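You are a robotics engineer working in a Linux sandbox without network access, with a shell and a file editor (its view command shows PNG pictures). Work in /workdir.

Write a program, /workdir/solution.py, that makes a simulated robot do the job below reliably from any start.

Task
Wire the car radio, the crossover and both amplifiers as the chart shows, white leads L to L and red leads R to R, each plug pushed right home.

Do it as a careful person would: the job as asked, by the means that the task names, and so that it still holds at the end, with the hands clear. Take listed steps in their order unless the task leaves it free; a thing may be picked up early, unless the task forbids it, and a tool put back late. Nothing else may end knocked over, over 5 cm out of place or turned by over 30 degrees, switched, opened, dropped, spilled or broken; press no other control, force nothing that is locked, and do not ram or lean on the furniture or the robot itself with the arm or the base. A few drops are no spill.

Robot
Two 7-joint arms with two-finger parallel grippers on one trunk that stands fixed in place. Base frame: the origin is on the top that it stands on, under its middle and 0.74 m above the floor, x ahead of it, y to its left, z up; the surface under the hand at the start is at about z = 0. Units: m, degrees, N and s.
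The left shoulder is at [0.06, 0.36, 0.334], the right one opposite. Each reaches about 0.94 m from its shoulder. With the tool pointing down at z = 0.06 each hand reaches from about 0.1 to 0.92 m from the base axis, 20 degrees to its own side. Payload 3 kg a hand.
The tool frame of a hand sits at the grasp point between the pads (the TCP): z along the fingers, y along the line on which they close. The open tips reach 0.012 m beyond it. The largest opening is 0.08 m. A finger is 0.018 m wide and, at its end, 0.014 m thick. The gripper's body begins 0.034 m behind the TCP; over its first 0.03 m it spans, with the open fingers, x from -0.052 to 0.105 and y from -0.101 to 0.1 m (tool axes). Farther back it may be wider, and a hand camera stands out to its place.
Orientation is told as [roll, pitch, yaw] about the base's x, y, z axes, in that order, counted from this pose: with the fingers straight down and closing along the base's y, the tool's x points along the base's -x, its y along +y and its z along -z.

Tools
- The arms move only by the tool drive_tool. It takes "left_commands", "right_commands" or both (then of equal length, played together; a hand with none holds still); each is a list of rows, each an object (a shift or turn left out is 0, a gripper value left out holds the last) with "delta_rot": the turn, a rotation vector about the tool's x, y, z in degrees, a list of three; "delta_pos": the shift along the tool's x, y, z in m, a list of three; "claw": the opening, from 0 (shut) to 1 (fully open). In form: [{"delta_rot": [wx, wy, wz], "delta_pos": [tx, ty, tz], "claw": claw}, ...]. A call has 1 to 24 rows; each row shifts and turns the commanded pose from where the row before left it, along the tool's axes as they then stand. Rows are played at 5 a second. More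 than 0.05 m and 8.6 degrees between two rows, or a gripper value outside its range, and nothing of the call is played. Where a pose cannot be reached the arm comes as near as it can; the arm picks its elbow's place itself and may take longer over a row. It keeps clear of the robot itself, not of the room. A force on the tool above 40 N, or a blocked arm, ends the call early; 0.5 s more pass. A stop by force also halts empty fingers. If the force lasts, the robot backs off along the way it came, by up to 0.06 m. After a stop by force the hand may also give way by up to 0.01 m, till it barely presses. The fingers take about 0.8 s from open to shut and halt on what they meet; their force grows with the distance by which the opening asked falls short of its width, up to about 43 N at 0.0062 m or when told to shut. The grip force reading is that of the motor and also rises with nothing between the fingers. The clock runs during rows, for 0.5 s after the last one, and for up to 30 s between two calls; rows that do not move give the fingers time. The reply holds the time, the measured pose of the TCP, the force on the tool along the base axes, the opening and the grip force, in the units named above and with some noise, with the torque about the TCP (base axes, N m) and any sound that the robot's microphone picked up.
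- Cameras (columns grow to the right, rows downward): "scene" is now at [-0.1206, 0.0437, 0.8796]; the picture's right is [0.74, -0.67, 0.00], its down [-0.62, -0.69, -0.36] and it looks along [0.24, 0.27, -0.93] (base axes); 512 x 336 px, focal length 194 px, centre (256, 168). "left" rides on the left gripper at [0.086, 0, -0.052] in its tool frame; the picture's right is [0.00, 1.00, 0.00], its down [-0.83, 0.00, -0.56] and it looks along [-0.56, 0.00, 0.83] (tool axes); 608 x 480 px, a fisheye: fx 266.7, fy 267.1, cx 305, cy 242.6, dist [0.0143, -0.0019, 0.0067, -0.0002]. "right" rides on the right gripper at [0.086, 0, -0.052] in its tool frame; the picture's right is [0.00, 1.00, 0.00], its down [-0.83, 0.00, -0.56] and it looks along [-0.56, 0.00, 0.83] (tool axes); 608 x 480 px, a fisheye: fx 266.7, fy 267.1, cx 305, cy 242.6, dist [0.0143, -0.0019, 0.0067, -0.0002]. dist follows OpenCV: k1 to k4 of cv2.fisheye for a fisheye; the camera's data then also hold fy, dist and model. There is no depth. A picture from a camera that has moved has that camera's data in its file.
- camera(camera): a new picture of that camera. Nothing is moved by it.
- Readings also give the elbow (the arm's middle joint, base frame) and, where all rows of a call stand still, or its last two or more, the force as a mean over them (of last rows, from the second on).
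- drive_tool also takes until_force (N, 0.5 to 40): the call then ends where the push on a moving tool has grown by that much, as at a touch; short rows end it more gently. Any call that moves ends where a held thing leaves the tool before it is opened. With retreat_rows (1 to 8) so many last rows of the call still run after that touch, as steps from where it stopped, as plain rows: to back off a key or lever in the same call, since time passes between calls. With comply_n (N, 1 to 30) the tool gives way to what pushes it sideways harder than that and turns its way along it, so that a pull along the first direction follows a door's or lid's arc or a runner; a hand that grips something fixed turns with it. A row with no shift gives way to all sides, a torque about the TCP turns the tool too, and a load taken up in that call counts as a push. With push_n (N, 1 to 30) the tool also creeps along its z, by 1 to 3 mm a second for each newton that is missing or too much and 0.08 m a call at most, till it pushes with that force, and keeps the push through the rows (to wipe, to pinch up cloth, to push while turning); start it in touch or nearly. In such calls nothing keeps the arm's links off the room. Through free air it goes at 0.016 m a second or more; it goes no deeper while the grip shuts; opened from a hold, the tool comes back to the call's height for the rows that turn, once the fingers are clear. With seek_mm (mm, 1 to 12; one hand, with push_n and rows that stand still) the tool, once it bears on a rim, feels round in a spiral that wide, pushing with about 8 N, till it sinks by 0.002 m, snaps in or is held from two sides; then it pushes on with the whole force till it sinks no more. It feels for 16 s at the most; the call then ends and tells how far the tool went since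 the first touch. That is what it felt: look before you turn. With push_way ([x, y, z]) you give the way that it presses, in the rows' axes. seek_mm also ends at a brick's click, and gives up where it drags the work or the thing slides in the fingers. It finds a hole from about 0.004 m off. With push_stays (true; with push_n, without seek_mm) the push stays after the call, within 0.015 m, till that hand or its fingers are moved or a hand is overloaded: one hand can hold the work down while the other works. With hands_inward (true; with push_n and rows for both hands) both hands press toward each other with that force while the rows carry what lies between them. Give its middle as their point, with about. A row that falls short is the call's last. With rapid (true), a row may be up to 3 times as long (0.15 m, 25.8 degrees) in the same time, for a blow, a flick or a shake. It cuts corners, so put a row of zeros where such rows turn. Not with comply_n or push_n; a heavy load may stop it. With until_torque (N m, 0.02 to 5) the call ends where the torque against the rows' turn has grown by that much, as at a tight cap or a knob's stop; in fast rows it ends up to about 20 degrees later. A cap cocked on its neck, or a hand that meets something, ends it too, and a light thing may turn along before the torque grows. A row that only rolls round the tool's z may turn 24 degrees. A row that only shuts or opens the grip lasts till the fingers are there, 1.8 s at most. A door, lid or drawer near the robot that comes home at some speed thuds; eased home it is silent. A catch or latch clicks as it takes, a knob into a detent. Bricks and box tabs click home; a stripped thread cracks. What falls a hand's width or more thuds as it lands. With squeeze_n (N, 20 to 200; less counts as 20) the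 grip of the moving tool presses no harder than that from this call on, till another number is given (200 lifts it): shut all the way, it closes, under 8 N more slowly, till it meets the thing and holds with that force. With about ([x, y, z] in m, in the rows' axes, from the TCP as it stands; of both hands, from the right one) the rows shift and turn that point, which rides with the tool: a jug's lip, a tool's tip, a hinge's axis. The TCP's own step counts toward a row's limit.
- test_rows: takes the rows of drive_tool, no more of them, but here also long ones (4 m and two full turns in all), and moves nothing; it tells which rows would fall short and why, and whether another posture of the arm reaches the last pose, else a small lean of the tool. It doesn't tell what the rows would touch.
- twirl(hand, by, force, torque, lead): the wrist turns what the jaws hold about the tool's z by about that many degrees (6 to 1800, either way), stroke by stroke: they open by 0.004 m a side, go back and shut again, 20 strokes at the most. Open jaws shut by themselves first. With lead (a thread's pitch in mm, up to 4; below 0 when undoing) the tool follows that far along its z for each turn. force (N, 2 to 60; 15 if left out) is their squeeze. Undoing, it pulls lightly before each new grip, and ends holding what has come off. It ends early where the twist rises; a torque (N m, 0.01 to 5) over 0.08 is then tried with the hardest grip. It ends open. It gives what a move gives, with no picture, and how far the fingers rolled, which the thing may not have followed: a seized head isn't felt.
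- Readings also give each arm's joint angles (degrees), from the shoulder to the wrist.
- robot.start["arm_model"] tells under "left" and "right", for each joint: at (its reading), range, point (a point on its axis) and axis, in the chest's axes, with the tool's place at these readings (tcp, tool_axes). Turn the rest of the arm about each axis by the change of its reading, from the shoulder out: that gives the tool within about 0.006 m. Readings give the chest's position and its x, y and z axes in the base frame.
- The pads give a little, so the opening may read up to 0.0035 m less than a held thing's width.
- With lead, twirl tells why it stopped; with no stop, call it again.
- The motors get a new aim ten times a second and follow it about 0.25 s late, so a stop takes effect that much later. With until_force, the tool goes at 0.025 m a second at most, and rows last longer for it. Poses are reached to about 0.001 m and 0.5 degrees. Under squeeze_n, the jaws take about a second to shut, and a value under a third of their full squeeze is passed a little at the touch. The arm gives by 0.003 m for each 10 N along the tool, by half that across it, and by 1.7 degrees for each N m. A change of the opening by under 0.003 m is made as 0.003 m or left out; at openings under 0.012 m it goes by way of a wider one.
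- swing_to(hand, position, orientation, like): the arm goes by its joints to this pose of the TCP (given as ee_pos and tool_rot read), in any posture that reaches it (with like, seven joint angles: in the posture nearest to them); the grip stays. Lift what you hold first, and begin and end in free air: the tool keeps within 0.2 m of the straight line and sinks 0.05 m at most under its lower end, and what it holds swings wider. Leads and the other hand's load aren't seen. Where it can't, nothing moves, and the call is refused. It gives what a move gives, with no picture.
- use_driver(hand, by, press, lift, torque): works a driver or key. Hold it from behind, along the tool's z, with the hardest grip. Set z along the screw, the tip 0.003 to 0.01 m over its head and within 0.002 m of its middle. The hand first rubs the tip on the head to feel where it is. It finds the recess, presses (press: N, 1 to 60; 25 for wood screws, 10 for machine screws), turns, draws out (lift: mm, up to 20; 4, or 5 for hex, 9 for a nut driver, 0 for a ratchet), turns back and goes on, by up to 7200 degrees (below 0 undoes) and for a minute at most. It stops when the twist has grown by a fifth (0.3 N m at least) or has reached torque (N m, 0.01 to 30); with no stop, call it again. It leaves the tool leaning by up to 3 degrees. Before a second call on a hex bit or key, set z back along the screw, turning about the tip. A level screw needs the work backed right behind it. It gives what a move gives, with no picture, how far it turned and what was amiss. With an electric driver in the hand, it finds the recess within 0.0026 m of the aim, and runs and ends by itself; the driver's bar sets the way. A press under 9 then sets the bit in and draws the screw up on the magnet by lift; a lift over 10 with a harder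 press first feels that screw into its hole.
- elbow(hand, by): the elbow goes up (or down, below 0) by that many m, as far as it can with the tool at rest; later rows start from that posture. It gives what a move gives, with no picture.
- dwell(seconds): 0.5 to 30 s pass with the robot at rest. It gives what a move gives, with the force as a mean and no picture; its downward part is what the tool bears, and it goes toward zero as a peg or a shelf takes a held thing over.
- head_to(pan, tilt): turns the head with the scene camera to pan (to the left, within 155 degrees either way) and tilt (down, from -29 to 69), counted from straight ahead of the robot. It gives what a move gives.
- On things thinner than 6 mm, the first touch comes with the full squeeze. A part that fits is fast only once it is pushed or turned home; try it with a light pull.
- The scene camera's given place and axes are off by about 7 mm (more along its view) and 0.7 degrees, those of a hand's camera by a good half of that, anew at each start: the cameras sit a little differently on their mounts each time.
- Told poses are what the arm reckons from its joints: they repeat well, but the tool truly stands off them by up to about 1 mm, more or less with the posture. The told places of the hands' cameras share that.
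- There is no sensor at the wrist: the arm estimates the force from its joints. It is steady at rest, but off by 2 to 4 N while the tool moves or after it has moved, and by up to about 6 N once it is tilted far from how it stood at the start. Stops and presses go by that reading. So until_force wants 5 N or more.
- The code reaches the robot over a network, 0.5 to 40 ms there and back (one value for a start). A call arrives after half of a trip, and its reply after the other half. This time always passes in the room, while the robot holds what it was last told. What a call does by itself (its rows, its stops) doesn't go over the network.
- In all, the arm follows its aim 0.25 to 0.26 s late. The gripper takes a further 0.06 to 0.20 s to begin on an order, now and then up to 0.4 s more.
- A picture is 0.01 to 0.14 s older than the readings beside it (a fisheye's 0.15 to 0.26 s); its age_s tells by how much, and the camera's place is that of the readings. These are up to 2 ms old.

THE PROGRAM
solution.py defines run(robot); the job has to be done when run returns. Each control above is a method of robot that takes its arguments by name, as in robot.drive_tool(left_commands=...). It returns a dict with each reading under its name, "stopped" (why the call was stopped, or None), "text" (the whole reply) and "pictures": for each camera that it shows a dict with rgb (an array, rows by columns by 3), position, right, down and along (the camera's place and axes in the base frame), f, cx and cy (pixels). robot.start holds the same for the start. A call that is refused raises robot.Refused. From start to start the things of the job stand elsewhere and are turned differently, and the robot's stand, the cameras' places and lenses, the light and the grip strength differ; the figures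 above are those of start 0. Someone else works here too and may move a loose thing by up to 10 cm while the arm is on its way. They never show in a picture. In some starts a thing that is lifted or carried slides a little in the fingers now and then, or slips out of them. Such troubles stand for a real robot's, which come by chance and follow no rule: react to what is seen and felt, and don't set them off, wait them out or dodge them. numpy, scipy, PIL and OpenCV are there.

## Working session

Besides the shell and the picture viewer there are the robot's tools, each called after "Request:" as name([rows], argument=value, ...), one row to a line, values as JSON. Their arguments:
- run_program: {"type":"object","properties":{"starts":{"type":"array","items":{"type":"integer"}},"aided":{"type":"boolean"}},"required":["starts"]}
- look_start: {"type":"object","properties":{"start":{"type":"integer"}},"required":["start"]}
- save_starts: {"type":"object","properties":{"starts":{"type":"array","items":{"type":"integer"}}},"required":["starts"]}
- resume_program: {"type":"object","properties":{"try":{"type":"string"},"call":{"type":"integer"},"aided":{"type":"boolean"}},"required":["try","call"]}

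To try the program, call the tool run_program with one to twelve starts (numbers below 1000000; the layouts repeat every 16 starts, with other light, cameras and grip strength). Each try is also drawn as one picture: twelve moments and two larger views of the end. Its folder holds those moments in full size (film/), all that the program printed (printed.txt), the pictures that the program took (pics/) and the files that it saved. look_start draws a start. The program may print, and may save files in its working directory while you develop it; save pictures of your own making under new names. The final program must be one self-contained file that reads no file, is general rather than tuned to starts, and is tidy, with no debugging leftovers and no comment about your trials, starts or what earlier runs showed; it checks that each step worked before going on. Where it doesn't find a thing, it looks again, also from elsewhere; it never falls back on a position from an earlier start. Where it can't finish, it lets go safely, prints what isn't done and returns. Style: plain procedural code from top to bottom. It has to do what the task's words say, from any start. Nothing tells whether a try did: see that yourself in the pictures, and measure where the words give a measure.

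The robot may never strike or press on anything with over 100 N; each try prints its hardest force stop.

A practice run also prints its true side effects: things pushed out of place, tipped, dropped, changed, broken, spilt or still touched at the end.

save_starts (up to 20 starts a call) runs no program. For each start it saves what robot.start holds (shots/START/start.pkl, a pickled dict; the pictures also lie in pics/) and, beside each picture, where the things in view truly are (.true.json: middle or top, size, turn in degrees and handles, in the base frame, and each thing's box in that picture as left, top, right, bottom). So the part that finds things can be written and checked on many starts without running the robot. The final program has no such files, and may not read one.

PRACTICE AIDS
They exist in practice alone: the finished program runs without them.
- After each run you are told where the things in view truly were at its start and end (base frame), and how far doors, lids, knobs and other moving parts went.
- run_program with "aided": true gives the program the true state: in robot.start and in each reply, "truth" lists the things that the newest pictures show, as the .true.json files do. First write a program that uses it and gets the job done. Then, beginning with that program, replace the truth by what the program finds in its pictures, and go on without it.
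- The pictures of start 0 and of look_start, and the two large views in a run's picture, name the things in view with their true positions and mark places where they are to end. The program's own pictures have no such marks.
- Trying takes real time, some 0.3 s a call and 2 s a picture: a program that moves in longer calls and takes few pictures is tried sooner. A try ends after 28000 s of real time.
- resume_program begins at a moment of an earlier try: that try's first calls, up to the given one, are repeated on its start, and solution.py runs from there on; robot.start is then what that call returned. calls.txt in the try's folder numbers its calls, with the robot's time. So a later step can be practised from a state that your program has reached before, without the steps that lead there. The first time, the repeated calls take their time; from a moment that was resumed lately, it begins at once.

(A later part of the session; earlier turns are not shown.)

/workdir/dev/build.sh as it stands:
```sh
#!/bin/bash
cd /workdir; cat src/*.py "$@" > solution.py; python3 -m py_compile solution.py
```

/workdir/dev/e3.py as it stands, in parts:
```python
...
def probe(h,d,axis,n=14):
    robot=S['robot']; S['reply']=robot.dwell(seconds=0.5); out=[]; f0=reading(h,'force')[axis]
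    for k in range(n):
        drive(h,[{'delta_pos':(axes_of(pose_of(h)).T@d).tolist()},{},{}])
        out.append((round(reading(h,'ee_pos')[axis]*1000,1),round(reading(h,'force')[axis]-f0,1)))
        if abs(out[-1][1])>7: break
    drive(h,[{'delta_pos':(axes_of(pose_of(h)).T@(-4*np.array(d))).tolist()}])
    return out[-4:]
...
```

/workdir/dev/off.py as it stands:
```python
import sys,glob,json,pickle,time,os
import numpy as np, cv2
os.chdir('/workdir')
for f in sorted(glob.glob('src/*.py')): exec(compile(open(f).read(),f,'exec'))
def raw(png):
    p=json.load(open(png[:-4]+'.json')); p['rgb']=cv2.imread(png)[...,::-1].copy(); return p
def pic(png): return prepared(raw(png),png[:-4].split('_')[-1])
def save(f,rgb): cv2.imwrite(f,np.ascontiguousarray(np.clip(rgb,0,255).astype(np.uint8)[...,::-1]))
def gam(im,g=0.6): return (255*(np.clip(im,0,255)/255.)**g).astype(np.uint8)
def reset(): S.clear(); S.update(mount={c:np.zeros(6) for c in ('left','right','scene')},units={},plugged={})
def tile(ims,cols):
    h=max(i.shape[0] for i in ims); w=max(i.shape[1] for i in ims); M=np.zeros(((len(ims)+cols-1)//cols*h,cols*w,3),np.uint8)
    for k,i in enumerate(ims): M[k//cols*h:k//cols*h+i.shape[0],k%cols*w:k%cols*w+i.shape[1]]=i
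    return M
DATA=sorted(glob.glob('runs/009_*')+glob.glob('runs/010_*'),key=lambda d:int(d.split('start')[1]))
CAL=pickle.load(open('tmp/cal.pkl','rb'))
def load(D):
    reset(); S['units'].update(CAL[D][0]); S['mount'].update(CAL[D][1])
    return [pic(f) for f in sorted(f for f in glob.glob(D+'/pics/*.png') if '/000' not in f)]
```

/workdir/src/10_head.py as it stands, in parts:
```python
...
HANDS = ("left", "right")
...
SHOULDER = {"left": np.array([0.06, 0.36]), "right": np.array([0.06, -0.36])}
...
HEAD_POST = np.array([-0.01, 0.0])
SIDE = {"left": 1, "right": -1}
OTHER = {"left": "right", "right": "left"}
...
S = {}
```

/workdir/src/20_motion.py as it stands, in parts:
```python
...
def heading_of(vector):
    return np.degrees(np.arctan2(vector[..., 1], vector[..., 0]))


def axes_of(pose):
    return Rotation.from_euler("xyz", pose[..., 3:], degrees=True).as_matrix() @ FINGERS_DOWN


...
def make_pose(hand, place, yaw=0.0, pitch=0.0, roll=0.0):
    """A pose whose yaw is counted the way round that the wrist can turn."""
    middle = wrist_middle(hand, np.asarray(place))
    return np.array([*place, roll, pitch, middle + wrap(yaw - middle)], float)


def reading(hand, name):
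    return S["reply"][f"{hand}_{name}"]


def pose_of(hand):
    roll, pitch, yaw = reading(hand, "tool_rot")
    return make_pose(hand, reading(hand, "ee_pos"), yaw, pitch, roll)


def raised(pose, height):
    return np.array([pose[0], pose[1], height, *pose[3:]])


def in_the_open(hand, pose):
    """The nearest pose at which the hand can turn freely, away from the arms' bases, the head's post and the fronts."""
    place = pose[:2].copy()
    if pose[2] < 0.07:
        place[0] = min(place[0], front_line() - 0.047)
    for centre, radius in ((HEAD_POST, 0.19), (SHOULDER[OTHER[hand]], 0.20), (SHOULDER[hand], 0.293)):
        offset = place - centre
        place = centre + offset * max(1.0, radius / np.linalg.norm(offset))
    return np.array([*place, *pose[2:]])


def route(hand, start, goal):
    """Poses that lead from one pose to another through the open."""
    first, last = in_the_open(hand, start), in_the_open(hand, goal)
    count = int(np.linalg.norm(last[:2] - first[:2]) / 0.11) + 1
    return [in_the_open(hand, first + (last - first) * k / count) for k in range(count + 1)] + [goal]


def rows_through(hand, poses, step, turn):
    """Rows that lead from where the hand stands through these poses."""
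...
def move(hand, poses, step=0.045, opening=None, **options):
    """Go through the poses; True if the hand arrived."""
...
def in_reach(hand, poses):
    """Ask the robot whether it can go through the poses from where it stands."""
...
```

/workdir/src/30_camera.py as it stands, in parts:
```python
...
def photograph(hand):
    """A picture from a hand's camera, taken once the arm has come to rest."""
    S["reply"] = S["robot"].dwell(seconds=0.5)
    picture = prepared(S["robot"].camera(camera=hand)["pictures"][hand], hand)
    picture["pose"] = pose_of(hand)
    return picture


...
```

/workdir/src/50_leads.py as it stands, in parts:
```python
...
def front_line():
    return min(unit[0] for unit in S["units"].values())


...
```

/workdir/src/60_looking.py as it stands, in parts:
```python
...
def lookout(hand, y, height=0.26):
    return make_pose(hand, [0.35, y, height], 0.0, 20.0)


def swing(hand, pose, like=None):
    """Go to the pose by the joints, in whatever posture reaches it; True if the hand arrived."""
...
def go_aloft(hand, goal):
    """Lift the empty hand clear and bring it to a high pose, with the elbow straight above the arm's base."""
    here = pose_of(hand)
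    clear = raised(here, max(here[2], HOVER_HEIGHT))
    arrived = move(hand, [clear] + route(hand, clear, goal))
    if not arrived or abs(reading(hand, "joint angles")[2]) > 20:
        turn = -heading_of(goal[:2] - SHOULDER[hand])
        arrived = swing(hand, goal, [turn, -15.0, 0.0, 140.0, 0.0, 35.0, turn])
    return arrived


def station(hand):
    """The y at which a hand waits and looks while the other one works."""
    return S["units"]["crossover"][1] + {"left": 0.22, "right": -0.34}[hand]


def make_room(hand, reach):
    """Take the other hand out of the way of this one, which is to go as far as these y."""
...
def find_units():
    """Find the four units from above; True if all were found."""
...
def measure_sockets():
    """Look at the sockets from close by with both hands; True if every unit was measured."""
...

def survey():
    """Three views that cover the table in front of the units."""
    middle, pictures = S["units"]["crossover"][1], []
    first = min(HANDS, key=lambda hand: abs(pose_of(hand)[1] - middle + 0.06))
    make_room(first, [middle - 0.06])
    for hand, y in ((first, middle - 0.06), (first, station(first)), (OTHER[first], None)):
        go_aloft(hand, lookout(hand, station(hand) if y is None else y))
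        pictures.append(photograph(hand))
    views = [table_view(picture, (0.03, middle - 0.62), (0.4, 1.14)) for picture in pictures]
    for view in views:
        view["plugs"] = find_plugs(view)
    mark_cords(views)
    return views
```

Request:
resume_program(try="014_start11", call=263)

```text
start 11: the program ran to its end; ended at 346 s after 4 calls; force stops 1, the hardest at 40 N; side effects: none; picture: runs/016_start11/film.png
truly, at the start (base frame, m): white audio lead middle [0.105, 0.12, 0.003]; red audio lead middle [0.352, 0.263, 0.003]; red plug middle [0.323, 0.132, 0.006], turned -37.0 degrees; white audio lead middle [0.216, 0.075, 0.003]; red audio lead middle [0.297, 0.054, 0.003]; red plug middle [0.304, -0.065, 0.006], turned 179.0 degrees; red plug middle [0.347, -0.07, 0.006], turned -13.0 degrees; white audio lead middle [0.322, -0.311, 0.007]; white plug middle [0.305, -0.182, 0.006], turned 17.0 degrees; red audio lead middle [0.283, -0.403, 0.003]; red plug middle [0.313, -0.276, 0.006], turned 159.0 degrees; red plug middle [0.354, -0.293, 0.006], turned -32.0 degrees
truly, at the end (base frame, m): white audio lead middle [0.1, 0.123, 0.003]; red audio lead middle [0.264, 0.157, 0.015]; red plug middle [0.386, 0.088, 0.031], turned -66.0 degrees; red plug middle [0.386, 0.246, 0.032], turned -88.0 degrees; white audio lead middle [0.269, -0.07, 0.014]; white plug middle [0.386, -0.178, 0.032], turned 97.0 degrees; white plug middle [0.386, 0.042, 0.032], turned 84.0 degrees; red audio lead middle [0.3, 0.053, 0.003]; red plug middle [0.347, -0.07, 0.006], turned -26.0 degrees; white audio lead middle [0.322, -0.311, 0.007]; white plug middle [0.263, -0.196, 0.006], turned 14.0 degrees; white plug middle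 [0.305, -0.182, 0.006], turned 17.0 degrees; red audio lead middle [0.283, -0.403, 0.003]; red plug middle [0.313, -0.276, 0.006], turned 159.0 degrees; red plug middle [0.354, -0.293, 0.006], turned -32.0 degrees
.2, 173.8, -27.1, 10.0, -55.2]
right_elbow: [0.1209, -0.356, 0.6551]
chest position: [-0.0, 0.0001, 0.334]
chest axes: [[1.0, 0.0, 0.0], [0.0, 1.0, 0.0], [0.0, 0.0, 1.0]]
head pan, tilt: [-8.5, 67.6]
hardest press of base, trunk or arm so far: 56 N
stops so far: 4, the hardest at 40 N
right hand would fall short: row 1, 2, 3 (row 1: joint 4 at its end (1 is at the shoulder); short by 0.005 m and 0.0 degrees; another posture of the arm reaches the last pose)
clock: 344.5
left_ee_pos: [0.3497, 0.2441, 0.2597]
left_tool_rot: [0.0, 20.1, 0.1]
left_force: [0.7, -1.7, -0.4]
left_wrist_torque: [-0.05, -0.11, 0.11]
left_width: 0.0219
left_gripper_force: 0.1
left_joint angles: [8.8, -24.9, 9.3, 152.7, 10.1, 71.7, 11.8]
left_elbow: [-0.0011, 0.356, 0.655]
right_ee_pos: [0.304, -0.1873, 0.0756]
right_tool_rot: [-2.0, -0.2, 109.1]
right_force: [0.9, -2.2, 1.7]
right_wrist_torque: [0.34, 0.07, 0.14]
right_width: 0.0218
right_gripper_force: 0.0
right_joint angles: [77.6, -1.1, -45.9, 174.0, -12.2, 4.9, -65.2]
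right_elbow: [0.129, -0.3231, 0.6511]
right hand out of reach, approached as far as the arm can: row 1 (row 1: joint 4 at its end (1 is at the shoulder); short by 0.005 m and 0.0 degrees)
right joints allow a turn about the tool's z of: [180.0, -150.0]
chest position: [-0.0, 0.0001, 0.334]
chest axes: [[1.0, 0.0, 0.0], [0.0, 1.0, 0.0], [0.0, 0.0, 1.0]]
head pan, tilt: [-8.5, 67.6]
hardest press of base, trunk or arm so far: 56 N
stops so far: 4, the hardest at 40 N
clock: 346.3
left_ee_pos: [0.3497, 0.244, 0.2596]
left_tool_rot: [0.0, 20.1, 0.1]
left_force: [0.6, -1.5, -0.4]
left_wrist_torque: [-0.08, -0.12, 0.12]
left_width: 0.0219
left_gripper_force: 0.0
left_joint angles: [8.8, -24.9, 9.3, 152.7, 10.1, 71.7, 11.8]
left_elbow: [-0.0011, 0.356, 0.655]
right_ee_pos: [0.3041, -0.1872, 0.0754]
right_tool_rot: [-2.0, -0.2, 109.1]
right_force: [0.9, -2.2, 1.6]
right_wrist_torque: [0.34, 0.07, 0.12]
right_width: 0.0218
right_gripper_force: 0.0
right_joint angles: [77.6, -1.0, -45.8, 174.0, -12.3, 4.8, -65.0]
right_elbow: [0.1289, -0.322, 0.6509]
right hand out of reach, approached as far as the arm can: row 1 (row 1: joint 4 at its end (1 is at the shoulder); short by 0.022 m and 0.0 degrees)
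right joints allow a turn about the tool's z of: [180.0, -150.0]
chest position: [-0.0, 0.0001, 0.334]
chest axes: [[1.0, 0.0, 0.0], [0.0, 1.0, 0.0], [0.0, 0.0, 1.0]]
head pan, tilt: [-8.5, 67.6]
hardest press of base, trunk or arm so far: 56 N
stops so far: 4, the hardest at 40 N
```

```bash
cd /workdir && for d in runs/010_*; do ls -l --time-style=full-iso $d/calls.txt $d/solution.py $d/film.png | awk '{printf "%s %s  ", substr($7,1,8), $9}'; tail -1 $d/calls.txt; done; cat runs/014_start11/printed.txt | head; python3 - <<'EOF'
import pickle
s=pickle.load(open('/workdir/shots/0/start.pkl','rb'))
print(s.keys()); 
import pprint; pprint.pprint(s['arm_model']['left'],width=200,compact=True); print(s['text'][:1500])
EOF
```

```text
00:00:00 runs/010_start1/calls.txt  00:00:00 runs/010_start1/film.png  01:24:29 runs/010_start1/solution.py  29 28.5 s camera
00:00:00 runs/010_start12/calls.txt  00:00:00 runs/010_start12/film.png  01:24:48 runs/010_start12/solution.py  29 27.5 s camera
00:00:00 runs/010_start13/calls.txt  00:00:00 runs/010_start13/film.png  01:24:26 runs/010_start13/solution.py  29 27.3 s camera
00:00:00 runs/010_start14/calls.txt  00:00:00 runs/010_start14/film.png  01:24:48 runs/010_start14/solution.py  29 27.1 s camera
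00:00:00 runs/010_start3/calls.txt  00:00:00 runs/010_start3/film.png  01:24:25 runs/010_start3/solution.py  29 29.0 s camera
00:00:00 runs/010_start4/calls.txt  00:00:00 runs/010_start4/film.png  01:24:30 runs/010_start4/solution.py  29 27.4 s camera
00:00:00 runs/010_start7/calls.txt  00:00:00 runs/010_start7/film.png  01:24:47 runs/010_start7/solution.py  29 28.0 s camera
00:00:00 runs/010_start9/calls.txt  00:00:00 runs/010_start9/film.png  01:24:47 runs/010_start9/solution.py  29 28.5 s camera
7 plugs are in
dict_keys(['stopped', 'text', 'clock', 'left_ee_pos', 'left_tool_rot', 'left_force', 'left_wrist_torque', 'left_width', 'left_gripper_force', 'left_joint angles', 'left_elbow', 'right_ee_pos', 'right_tool_rot', 'right_force', 'right_wrist_torque', 'right_width', 'right_gripper_force', 'right_joint angles', 'right_elbow', 'chest position', 'chest axes', 'head pan, tilt', 'pictures', 'arm_model'])
{'at': [-19.47, -43.42, 4.63, 160.44, 3.28, 62.9, -17.62],
 'axis': [[0.0, 0.0, -1.0], [-0.3334, 0.9428, 0.0], [0.648, 0.2292, -0.7263], [-0.2771, 0.9592, 0.0554], [-0.8481, -0.2713, 0.455], [-0.3025, 0.9531, 0.0044], [0.0008, -0.0044, 1.0]],
 'point': [[0.06, 0.36, 0.0], [0.06, 0.36, 0.0], [-0.1448, 0.2876, 0.2296], [-0.0862, 0.3012, 0.2861], [0.2767, 0.4119, 0.1847], [0.2767, 0.4119, 0.1847], [0.3605, 0.439, 0.0777]],
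 'range': [[-164.0, 164.0], [-99.0, 99.0], [-164.0, 164.0], [6.0, 174.0], [-164.0, 164.0], [-33.0, 179.0], [-209.0, 119.0]],
 'slides': [False, False, False, False, False, False, False],
 'tcp': [0.3604, 0.4395, -0.0223],
 'tool_axes': [[-1.0, 0.0002, 0.0008], [0.0002, 1.0, 0.0044], [-0.0008, 0.0044, -1.0]]}
clock: 0.0
left_ee_pos: [0.3603, 0.4398, 0.3117]
left_tool_rot: [0.3, 0.0, 0.0]
left_force: [0.0, 0.0, 0.0]
left_wrist_torque: [0.0, 0.0, 0.0]
left_width: 0.0801
left_gripper_force: 0.0
left_joint angles: [-19.5, -43.4, 4.6, 160.4, 3.3, 62.9, -17.6]
left_elbow: [-0.0861, 0.301, 0.6199]
right_ee_pos: [0.5504, 0.0947, 0.2794]
right_tool_rot: [0.0, 0.0, 0.1]
right_force: [0.0, 0.0, 0.0]
right_wrist_torque: [0.0, 0.0, 0.0]
right_width: 0.0801
right_gripper_force: 0.0
right_joint angles: [2.7, 32.9, 49.6, 92.9, -26.8, 66.7, 58.4]
right_elbow: [0.274, -0.287, 0.5699]
chest position: [-0.0002, -0.0001, 0.3339]
chest axes: [[1.0, 0.0004, 0.0], [-0.0004, 1.0, 0.0], [0.0, 0.0, 1.0]]
head pan, tilt: [48.0, 68.8]
```

```bash
cd /workdir && python3 - <<'EOF'
import pickle
s=pickle.load(open('/workdir/shots/0/start.pkl','rb'))
import pprint; pprint.pprint(s['arm_model']['right'],width=200,compact=True)
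EOF
grep -c swing_to runs/014_start11/calls.txt runs/014_start3/calls.txt; cat dev/z1.py | head -30; ls dev/e*.py; head -30 dev/e3.py
```

```text
{'at': [2.7, 32.92, 49.58, 92.91, -26.78, 66.75, 58.45],
 'axis': [[0.0, 0.0, 1.0], [-0.0471, 0.9989, 0.0], [0.5429, 0.0256, 0.8394], [-0.6689, 0.6176, 0.4137], [0.4797, 0.7837, -0.3945], [-0.853, 0.5219, -0.0002], [0.0003, 0.0001, -1.0]],
 'point': [[0.06, -0.36, 0.0], [0.06, -0.36, 0.0], [0.2315, -0.3519, 0.2653], [0.2734, -0.2871, 0.2362], [0.5045, 0.0193, 0.1524], [0.5045, 0.0193, 0.1524], [0.5505, 0.0944, 0.0454]],
 'range': [[-164.0, 164.0], [-99.0, 99.0], [-164.0, 164.0], [6.0, 174.0], [-164.0, 164.0], [-33.0, 179.0], [-209.0, 119.0]],
 'slides': [False, False, False, False, False, False, False],
 'tcp': [0.5505, 0.0944, -0.0546],
 'tool_axes': [[-1.0, -0.0016, -0.0003], [-0.0016, 1.0, 0.0001], [0.0003, 0.0001, -1.0]]}
runs/014_start11/calls.txt:44
runs/014_start3/calls.txt:54
import sys; sys.path.insert(0,'dev')
from cal1 import *
import glob
e=np.array([-0.00295676,0.00150538,0.00865417,-0.0033693,0.0003081,0.00492482])
F=sorted(f for f in glob.glob('runs/005_start2/pics/*_right.png') if '000' not in f.split('/')[-1])
T=[(2,[0.2963,-0.137,0.0127],[0.0,0.1,81.4]),(3,[0.2967,-0.1376,0.0499],[0,0.2,81.3]),(4,[0.3501,-0.1649,0.0378],[0.3,-0.2,0.3]),(5,[0.3701,-0.1643,0.0369],[0.2,0.4,-0.1]),(6,[0.3746,-0.1645,0.0344],[-0.3,1.2,0.1])]
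R0=np.diag([-1.,1.,-1.]); out=[];out2=[]
for k,t,rpy in T:
    p=corr(load(F[k]),e); R=Rot.from_euler('xyz',rpy,degrees=True).as_matrix()@R0
    x0,y0,w,h,s=275,290,80,130,4.5
    im=cv2.resize(gam(np.clip(p['rgb'][y0:y0+h,x0:x0+w]*1.6,0,255),0.6),None,fx=s,fy=s,interpolation=cv2.INTER_CUBIC); out2.append(im.copy())
    def draw(P,c):
        uv=(project(p,P)-[x0,y0]+.5)*s-.5
        cv2.polylines(im,[np.int32(uv*16)],True,c,1,cv2.LINE_AA,4)
    a=np.linspace(0,2*np.pi,40)
    for xx,r in [(-0.026,0.0005),(-0.017,0.00475),(-0.013,0.006),(0.011,0.006),(0.02,0.0025)]:
        draw(t+np.stack([a*0+xx,r*np.cos(a),0.007+r*np.sin(a)],1)@R.T,(255,255,0))
    for r in (0.008,0.002): draw(np.array([0.3999,-0.1644,0.030])+np.stack([a*0,r*np.cos(a),r*np.sin(a)],1),(0,255,255))
    out.append(im)
save('tmp/a.png',np.vstack([np.hstack(out2),np.hstack(out)]))
dev/e1.py
dev/e2.py
dev/e3.py
dev/e4.py
dev/e5.py
dev/e6.py
def P(h,tag=''):
    r=S['reply']; print(tag,np.round(pose_of(h),4).tolist(),'F',r[h+'_force'],'w',r[h+'_width'],r[h+'_gripper_force'],r['stopped'])
def probe(h,d,axis,n=14):
    robot=S['robot']; S['reply']=robot.dwell(seconds=0.5); out=[]; f0=reading(h,'force')[axis]
    for k in range(n):
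        drive(h,[{'delta_pos':(axes_of(pose_of(h)).T@d).tolist()},{},{}])
        out.append((round(reading(h,'ee_pos')[axis]*1000,1),round(reading(h,'force')[axis]-f0,1)))
        if abs(out[-1][1])>7: break
    drive(h,[{'delta_pos':(axes_of(pose_of(h)).T@(-4*np.array(d))).tolist()}])
    return out[-4:]
def run(robot):
    S.update(robot=robot,reply=robot.start,mount={c:np.zeros(6) for c in HANDS},units={},plugged={})
    print(find_units(),measure_sockets())
    for u,h,dy in (('treble','right',-0.03),('crossover','right',0.04),('radio','left',0)):
        fx,by,_=S['units'][u]; by+=dy; make_room(h,[by])
        move(h,[make_pose(h,[fx-0.035,by,0.09],90 if h=='right' else -90),make_pose(h,[fx-0.035,by,0.026],90 if h=='right' else -90)],opening=0.0)
        print(u,probe(h,[0,0,-0.002],2))
        if u=='crossover':
            for z in (0.022,0.032,0.042,0.052):
                move(h,[make_pose(h,[fx-0.035,by,z],90)]); print(' side',z,round(fx,4),probe(h,[0.002,0,0],0))
            move(h,[make_pose(h,[fx-0.035,by,0.05],0),make_pose(h,[fx-0.035,by,0.032],0)]); print(' edge',probe(h,[0.002,0,0],0,16))
            move(h,[make_pose(h,[fx-0.045,by,0.05],0)])
            for roll,op in ((0,0.02),(8,0.02),(8,0.0),(15,0.0)):
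                move(h,[make_pose(h,[fx-0.045,by,0.024],0,0,roll)],opening=op); print(' roll',roll,op,probe(h,[0,0,-0.002],2))
        go_aloft(h,lookout(h,station(h)))
    views=survey()
    pl=loose_plugs(views,'red'); L=cord_links(views,pl)
    pr=min(pairings(list(range(len(pl)))),key=lambda pr:sum(L.get(p,(LOST_CORD,))[0] for p in pr))
    paths=sorted((L[p][1] for p in pr),key=lambda p:p[:,1].mean())
    h='right'; path=paths[0]
```

```bash
cd /workdir && sed -i 's/turn = -heading_of(goal\[:2\] - SHOULDER\[hand\])/turn = -SIDE[hand] * heading_of(goal[:2] - SHOULDER[hand])/' src/60_looking.py && cat > dev/e7.py <<'EOF'
import re
def run(robot):
    S.update(robot=robot,reply=robot.start,mount={c:np.zeros(6) for c in HANDS},units={'crossover':np.array([0.4,0.024,0])},plugged=[])
    out=[]
    for h,park in (('left',-0.70),('right',0.44)):
        s=SIDE[h]
        go_aloft(h,lookout(h,0.3*s)); print(go_aloft(OTHER[h],lookout(OTHER[h],park)), go_aloft(h,lookout(h,0.0)), reading(h,'joint angles'), reading(OTHER[h],'joint angles'))
        for x in (0.09,0.12,0.15,0.18,0.21,0.25):
            for y in (0.0,-0.08,-0.16,-0.20,-0.24,-0.28,-0.32):
                for yaw in (-180,-135,-90,-45):
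                    p=make_pose(h,[x,y*s,0.0125],yaw*s)
                    first=make_pose(h,[0.27,y*s*0.7,0.09],yaw*s)
                    rows=rows_through(h,[first,raised(p,0.09),p],0.25,90.)
                    t=robot.test_rows(**{h+'_commands':rows})['text']
                    out.append((h,x,y*s,yaw*s,len(rows),[l for l in t.split('\n') if 'short' in l]))
    pickle.dump(out,open('probe.pkl','wb'))
EOF
dev/build.sh dev/debug.py dev/e7.py
```

```text
(no output)
```

Request:
run_program(starts=[11])

```text
start 11: the program ran to its end; ended at 33 s after 346 calls; force stops 0; side effects: none; picture: runs/017_start11/film.png
truly, at the start (base frame, m): white audio lead middle [0.105, 0.12, 0.003]; red audio lead middle [0.352, 0.263, 0.003]; red plug middle [0.323, 0.132, 0.006], turned -37.0 degrees; white audio lead middle [0.216, 0.075, 0.003]; red audio lead middle [0.297, 0.054, 0.003]; red plug middle [0.304, -0.065, 0.006], turned 179.0 degrees; red plug middle [0.347, -0.07, 0.006], turned -13.0 degrees; white audio lead middle [0.322, -0.311, 0.007]; white plug middle [0.305, -0.182, 0.006], turned 17.0 degrees; red audio lead middle [0.283, -0.403, 0.003]; red plug middle [0.313, -0.276, 0.006], turned 159.0 degrees; red plug middle [0.354, -0.293, 0.006], turned -32.0 degrees
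truly, at the end (base frame, m): white audio lead middle [0.105, 0.12, 0.003]; white plug middle [0.133, -0.008, 0.006], turned 10.0 degrees; white plug middle [0.174, 0.009, 0.006], turned 10.0 degrees; red audio lead middle [0.352, 0.263, 0.003]; red plug middle [0.286, 0.155, 0.006], turned 155.0 degrees; red plug middle [0.323, 0.132, 0.006], turned -37.0 degrees; white audio lead middle [0.216, 0.075, 0.003]; white plug middle [0.222, -0.055, 0.006], turned 1.0 degrees; white plug middle [0.265, -0.046, 0.006], turned 0.0 degrees; red audio lead middle [0.297, 0.054, 0.003]; red plug middle [0.304, -0.065, 0.006], turned 179.0 degrees; red plug middle [0.347, -0.07, 0.006], turned -13.0 degrees; white audio lead middle [0.322, -0.311, 0.007]; white plug middle [0.263, -0.196, 0.006], turned 14.0 degrees; white plug middle [0.305, -0.182, 0.006], turned 17.0 degrees; red audio lead middle [0.283, -0.403, 0.003]
True True [49.3, -1.8, -3.3, 130.3, 15.5, 66.4, 37.9] [-60.4, -4.0, 16.0, 132.6, -14.0, 66.6, -37.3]
True True [29.0, -1.9, 17.0, 130.3, 15.9, 66.5, 37.8] [-20.3, -26.7, 7.4, 154.3, -1.5, 71.7, -13.7]
```

```bash
cd /workdir && python3 - <<'EOF'
import pickle,re,collections
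O=pickle.load(open('runs/017_start11/probe.pkl','rb'))
R={}
for h in ('left','right'):
    print(h)
    for x in (0.09,0.12,0.15,0.18,0.21,0.25):
        line='%.2f '%x
        for k,(hh,xx,y,yaw,n,t) in enumerate(O):
            if hh==h and xx==x:
                m=re.search(r'\(row (\d+): ([^;]*);',t[0]) if t else None
                c='.' if not t else R.setdefault(m.group(2) if m else t[0],chr(65+len(R)))
                line+=c+(' ' if k%4==3 else '')
        print(line)
for k,v in R.items(): print(v,k)
print([o for o in O if o[5]][5]); print([o for o in O if o[5]][25])
EOF
```

```text
left
0.09 .AAA .A.A A... AA.A ABBA BBBA BBBA 
0.12 ..A. .... .... A..A ABBA BBBA BBBA 
0.15 .... .... .... A..A BBBA BBBA BBBA 
0.18 .... .... .... ...A BBBA BBBA BBBA 
0.21 .... .... .... .... ...A BBBA BBBA 
0.25 .... .... .... .... .... .... ..A. 
right
0.09 .AAA .A.A A... ABBA ABBA BBBA BBAA 
0.12 ..A. .... .... ABBA BBBA BBBA BBAA 
0.15 .... .... .... BBBA BBBA BBAA BBAA 
0.18 .... .... .... ...A BBBA BBAA BBAA 
0.21 .... .... .... .... ...A ..AA BBAA 
0.25 .... .... .... .... .... .... ..B. 
A the arm would meet the robot's body
B the arm would meet the other arm
('left', 0.09, -0.16, -180, 5, ["left hand would fall short: row 4, 5 (row 4: the arm would meet the robot's body; short by 0.007 m and 0.0 degrees; no clear posture reaches the last pose from here; it does with the tool turned by [-11.0, -11.0, 0.0] degrees about the base axes)"])
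('left', 0.12, -0.24, -135, 4, ['left hand would fall short: row 3, 4 (row 3: the arm would meet the other arm; short by 0.052 m and 0.0 degrees; no clear posture reaches the last pose from here; it does with the tool turned by [-30.0, 0.0, 0.0] degrees about the base axes)'])
```

```bash
cd /workdir && cat runs/015_start3/printed.txt | cut -c1-420; python3 dev/t9.py 2>&1 | tail -3; cat dev/t9.py
```

```text
0 0 at [-1.8 -0.1 -0.2] -0.6:-0 0.1:-1 0.3:6 2.3:5 2.8:8 4.2:8 5.0:10 5.6:12 9.2:6* 9.6:8 9.7:11 [ 9.7 -0.6  0.2] | 9.7:9 9.6:6 9.6:1 9.6:-1 9.5:-6 8.6:-7 6.2:-8 1.9:1pop 0.4:1 -0.8:-1 -2.3:-0
0.001 0 at [-1.5  1.  -0.3] -0.7:-0 0.4:3 0.5:5 2.7:5 3.2:7 3.4:10 5.0:10 5.8:12 9.5:7* 9.7:8 9.8:13 [ 9.8 -0.4 -0.2] | 9.8:11 9.8:6 9.7:3 9.7:-2 9.7:-4 8.8:-8 7.4:-8 6.0:-8 0.9:-0pop 0.2:-1 -1.9:-1
0 -0.001 at [-2.3 -0.3 -0.9] -0.5:-1 0.9:1 1.9:2 2.8:3 3.3:7 4.7:8 5.2:10 5.8:12 9.7:6* 9.7:8 9.8:13 [ 9.8 -0.5 -0.2] | 9.8:10 9.8:6 9.7:3 9.7:-4 9.6:-6 8.4:-8 6.8:-8 1.9:0pop 1.4:-1 -0.1:-2 -1.2:-3
-0.0015 0 at [-2.1 -0.8  0.7] -0.6:-0 0.6:2 1.6:4 2.8:5 3.3:8 4.6:9 5.1:11 5.7:14 9.8:7* 9.8:10 [ 9.8 -0.9 -0.1] | 9.8:7 9.8:1 9.7:-2 9.4:-6 7.8:-7 6.8:-7 1.9:2pop 0.4:1 -0.5:-1 -1.5:-2
0 0.0015 at [-1.9 -0.4  1.2] -0.8:0 0.6:1 1.6:2 2.8:2 3.4:5 4.6:7 5.1:9 5.8:11 8.9:7* 9.9:8 9.9:13 [ 9.9 -0.5  0.5] | 9.9:8 9.9:5 9.9:-0 9.9:-3 9.5:-8 8.2:-8 7.4:-8 2.1:1pop 0.7:-0 -0.1:-2 -2.0:-2
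0.0025 0 at [-2.4  2.1 -0.4] -0.9:-0 0.7:1 0.8:3 0.8:6 0.8:9 0.8:14 0.8:17 [ 0.8  2.3 -0.2] | 0.8:14 0.8:12 0.8:6 0.8:4 1.0:-1 -0.9:-2 -1.8:-1
0 -0.0025 at [-1.7  0.1 -2.1] -0.5:-0 1.2:1 1.1:6 0.9:8 0.9:11 0.9:16 1.0:21 [ 1.   0.6 -3.3] | 0.9:15 0.9:12 0.9:7 0.9:5 0.8:0 0.1:-0 -1.9:0
exec(open('/workdir/dev/off.py').read())
ims=[]
for D in ('runs/014_start11','runs/014_start3'):
    N=pickle.load(open(D+'/notes.pkl','rb'))
    L=[l.split()[1] for l in open(D+'/log.txt') if l.strip().startswith('push')]
    for (p,hold,sock,units,rnd),res in list(zip(N,L))[:14]:
        im=cv2.resize(gam(p['rgb'][270:430,260:350],0.6),None,fx=3,fy=3,interpolation=cv2.INTER_CUBIC)
        cv2.putText(im,'%d %s'%(rnd,res),(3,16),0,0.6,(0,255,0),1); ims.append(im)
save('tmp/a.png',tile(ims,7))
```

```bash
cd /workdir && cat > dev/e6.py <<'EOF'
def run(robot):
    S.update(robot=robot,reply=robot.start)
    h='right'
    def P(t): print(t,S['reply']['clock'],pose_of(h).round(3),reading(h,'joint angles'),reading(h,'elbow'),S['reply']['stopped'],in_reach(h,[raised(pose_of(h),0.013)]))
    P('start')
    p=pose_of(h)
    S['reply']=robot.elbow(hand=h,by=0.1); P('elbow')
    q=list(reading(h,'joint angles')); q[0]=heading_of(p[:2]-SHOULDER[h]); q[2]=0
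    print(swing(h,p,q)); P('swing')
    move(h,[raised(p,0.04)]); P('down')
EOF
dev/build.sh dev/debug.py dev/e6.py
```

```text
(no output)
```

Request:
resume_program(try="014_start11", call=263)

```text
start 11: the program ran to its end; ended at 347 s after 7 calls; force stops 0; side effects: none; picture: runs/018_start11/film.png
truly, at the start (base frame, m): white audio lead middle [0.105, 0.12, 0.003]; red audio lead middle [0.352, 0.263, 0.003]; red plug middle [0.323, 0.132, 0.006], turned -37.0 degrees; white audio lead middle [0.216, 0.075, 0.003]; red audio lead middle [0.297, 0.054, 0.003]; red plug middle [0.304, -0.065, 0.006], turned 179.0 degrees; red plug middle [0.347, -0.07, 0.006], turned -13.0 degrees; white audio lead middle [0.322, -0.311, 0.007]; white plug middle [0.305, -0.182, 0.006], turned 17.0 degrees; red audio lead middle [0.283, -0.403, 0.003]; red plug middle [0.313, -0.276, 0.006], turned 159.0 degrees; red plug middle [0.354, -0.293, 0.006], turned -32.0 degrees
truly, at the end (base frame, m): white audio lead middle [0.1, 0.123, 0.003]; white plug middle [0.122, -0.009, 0.006], turned 13.0 degrees; white plug middle [0.132, 0.006, 0.006], turned -174.0 degrees; red audio lead middle [0.264, 0.157, 0.015]; red plug middle [0.386, 0.088, 0.031], turned -66.0 degrees; red plug middle [0.386, 0.246, 0.032], turned -88.0 degrees; white audio lead middle [0.269, -0.07, 0.014]; white plug middle [0.386, -0.178, 0.032], turned 97.0 degrees; white plug middle [0.386, 0.042, 0.032], turned 84.0 degrees; red audio lead middle [0.3, 0.053, 0.003]; red plug middle [0.319, -0.065, 0.006], turned -170.0 degrees; red plug middle [0.347, -0.07, 0.006], turned -26.0 degrees; white audio lead middle [0.322, -0.311, 0.007]; white plug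 middle [0.263, -0.196, 0.006], turned 14.0 degrees; white plug middle [0.305, -0.182, 0.006], turned 17.0 degrees; red audio lead middle [0.283, -0.403, 0.003]
start 343.6 [  0.304  -0.187   0.09   -2.     -0.2   109.1  ] [70.3, -6.4, -43.2, 173.8, -27.1, 10.0, -55.2] [0.1209, -0.356, 0.6551] None False
elbow 344.5 [  0.304  -0.187   0.09   -2.     -0.2   109.1  ] [70.3, -6.4, -43.2, 173.8, -27.1, 10.0, -55.2] [0.1209, -0.356, 0.6551] None False
True
swing 345.3 [  0.304  -0.187   0.09   -2.     -0.2   109.1  ] [70.3, -6.4, -43.2, 173.8, -27.1, 10.0, -55.2] [0.1209, -0.356, 0.6551] None True
down 346.8 [  0.304  -0.187   0.074  -1.9    -0.3   109.   ] [106.2, -1.1, -75.0, 173.8, -13.9, 4.7, -64.0] [0.1321, -0.323, 0.65] None False
```

```bash
cd /workdir && python3 - <<'EOF'
import re
p='src/20_motion.py'; s=open(p).read()
old=s[s.index('def in_the_open'):s.index('def route')]
new='''def flange_of(poses):
    return poses[..., :3] - 0.21 * axes_of(poses)[..., 2]


def in_the_open(hand, pose):
    """The nearest pose at which the hand can turn freely, away from the arms' bases, the head's post and the fronts."""
    pose = np.array(pose, float)
    if pose[2] < 0.07:
        pose[0] = min(pose[0], front_line() - 0.047)
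    lean = flange_of(pose)[:2] - pose[:2]
    for centre, radius in ((HEAD_POST, 0.19), (SHOULDER[OTHER[hand]] - lean, 0.21), (SHOULDER[hand] - lean, 0.306)):
        offset = pose[:2] - centre
        pose[:2] = centre + offset * max(1.0, radius / np.linalg.norm(offset))
    return pose


'''
s=s.replace(old,new); open(p,'w').write(s)
p='src/60_looking.py'; s=open(p).read()
old=s[s.index('def survey'):]
new='''def survey():
    """Four pictures that cover the table in front of the units."""
    middle, pictures = S["units"]["crossover"][1] - 0.06, []
    first = min(HANDS, key=lambda hand: abs(pose_of(hand)[1] - middle))
    behind = make_pose(first, [0.22, min(middle, 0.12), 0.26], 0.0, 10.0)
    make_room(first, [middle, behind[1]])
    for hand, pose in ((first, behind), (first, lookout(first, middle)), (first, lookout(first, station(first))),
                       (OTHER[first], lookout(OTHER[first], station(OTHER[first])))):
        go_aloft(hand, pose)
        pictures.append(photograph(hand))
    return pictures
'''
s=s.replace(old,new); open(p,'w').write(s)
EOF
cat > dev/watch.py <<'EOF'

import pickle, re, time
np.set_printoptions(suppress=True, linewidth=200)
def log(*a):
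    with open("log.txt", "a") as f: print("   ", *a, file=f)
class Watched:
    def __init__(self, robot):
        self.robot, self.start, self.Refused, self.press, self.calls = robot, robot.start, robot.Refused, 0, 0
    def __getattr__(self, name):
        def call(**kw):
            try:
                r = getattr(self.robot, name)(**kw)
            except self.Refused as e:
                log("  !", name, "refused", str(e)[:150]); raise
            self.calls += 1
            m = re.search(r"trunk or arm so far: (\d+)", r["text"])
            tag = "  ! call %d t=%s %s" % (self.calls, r.get("clock"), name)
            if m and int(m.group(1)) > self.press:
                self.press = int(m.group(1)); log(tag, "ARM PRESS", self.press, r.get("left_ee_pos"), r.get("right_ee_pos"), r.get("left_joint angles"), r.get("right_joint angles"))
            if r.get("heard") and "snap" not in str(r["heard"]): log(tag, "heard", r["heard"])
            if r.get("stopped") and "as much as was asked" not in r["stopped"]: log(tag, r["stopped"][:130])
            for line in r["text"].split("\n"):
                if "out of reach" in line or "fall short" in line: log(tag, line[:190])
            return r
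        return call
real_run = run
def run(robot):
    real_run(Watched(robot))
EOF
cat > dev/e8.py <<'EOF'
def run(robot):
    S.update(robot=robot, reply=robot.start, mount={hand: np.zeros(6) for hand in HANDS}, units={}, plugged=[])
    print(find_units(), measure_sockets())
    pickle.dump({'units':S['units'],'mount':S['mount'],'plugged':[],'pictures':survey()},open('state01.pkl','wb'))
EOF
dev/build.sh dev/e8.py dev/watch.py
```

```text
(no output)
```

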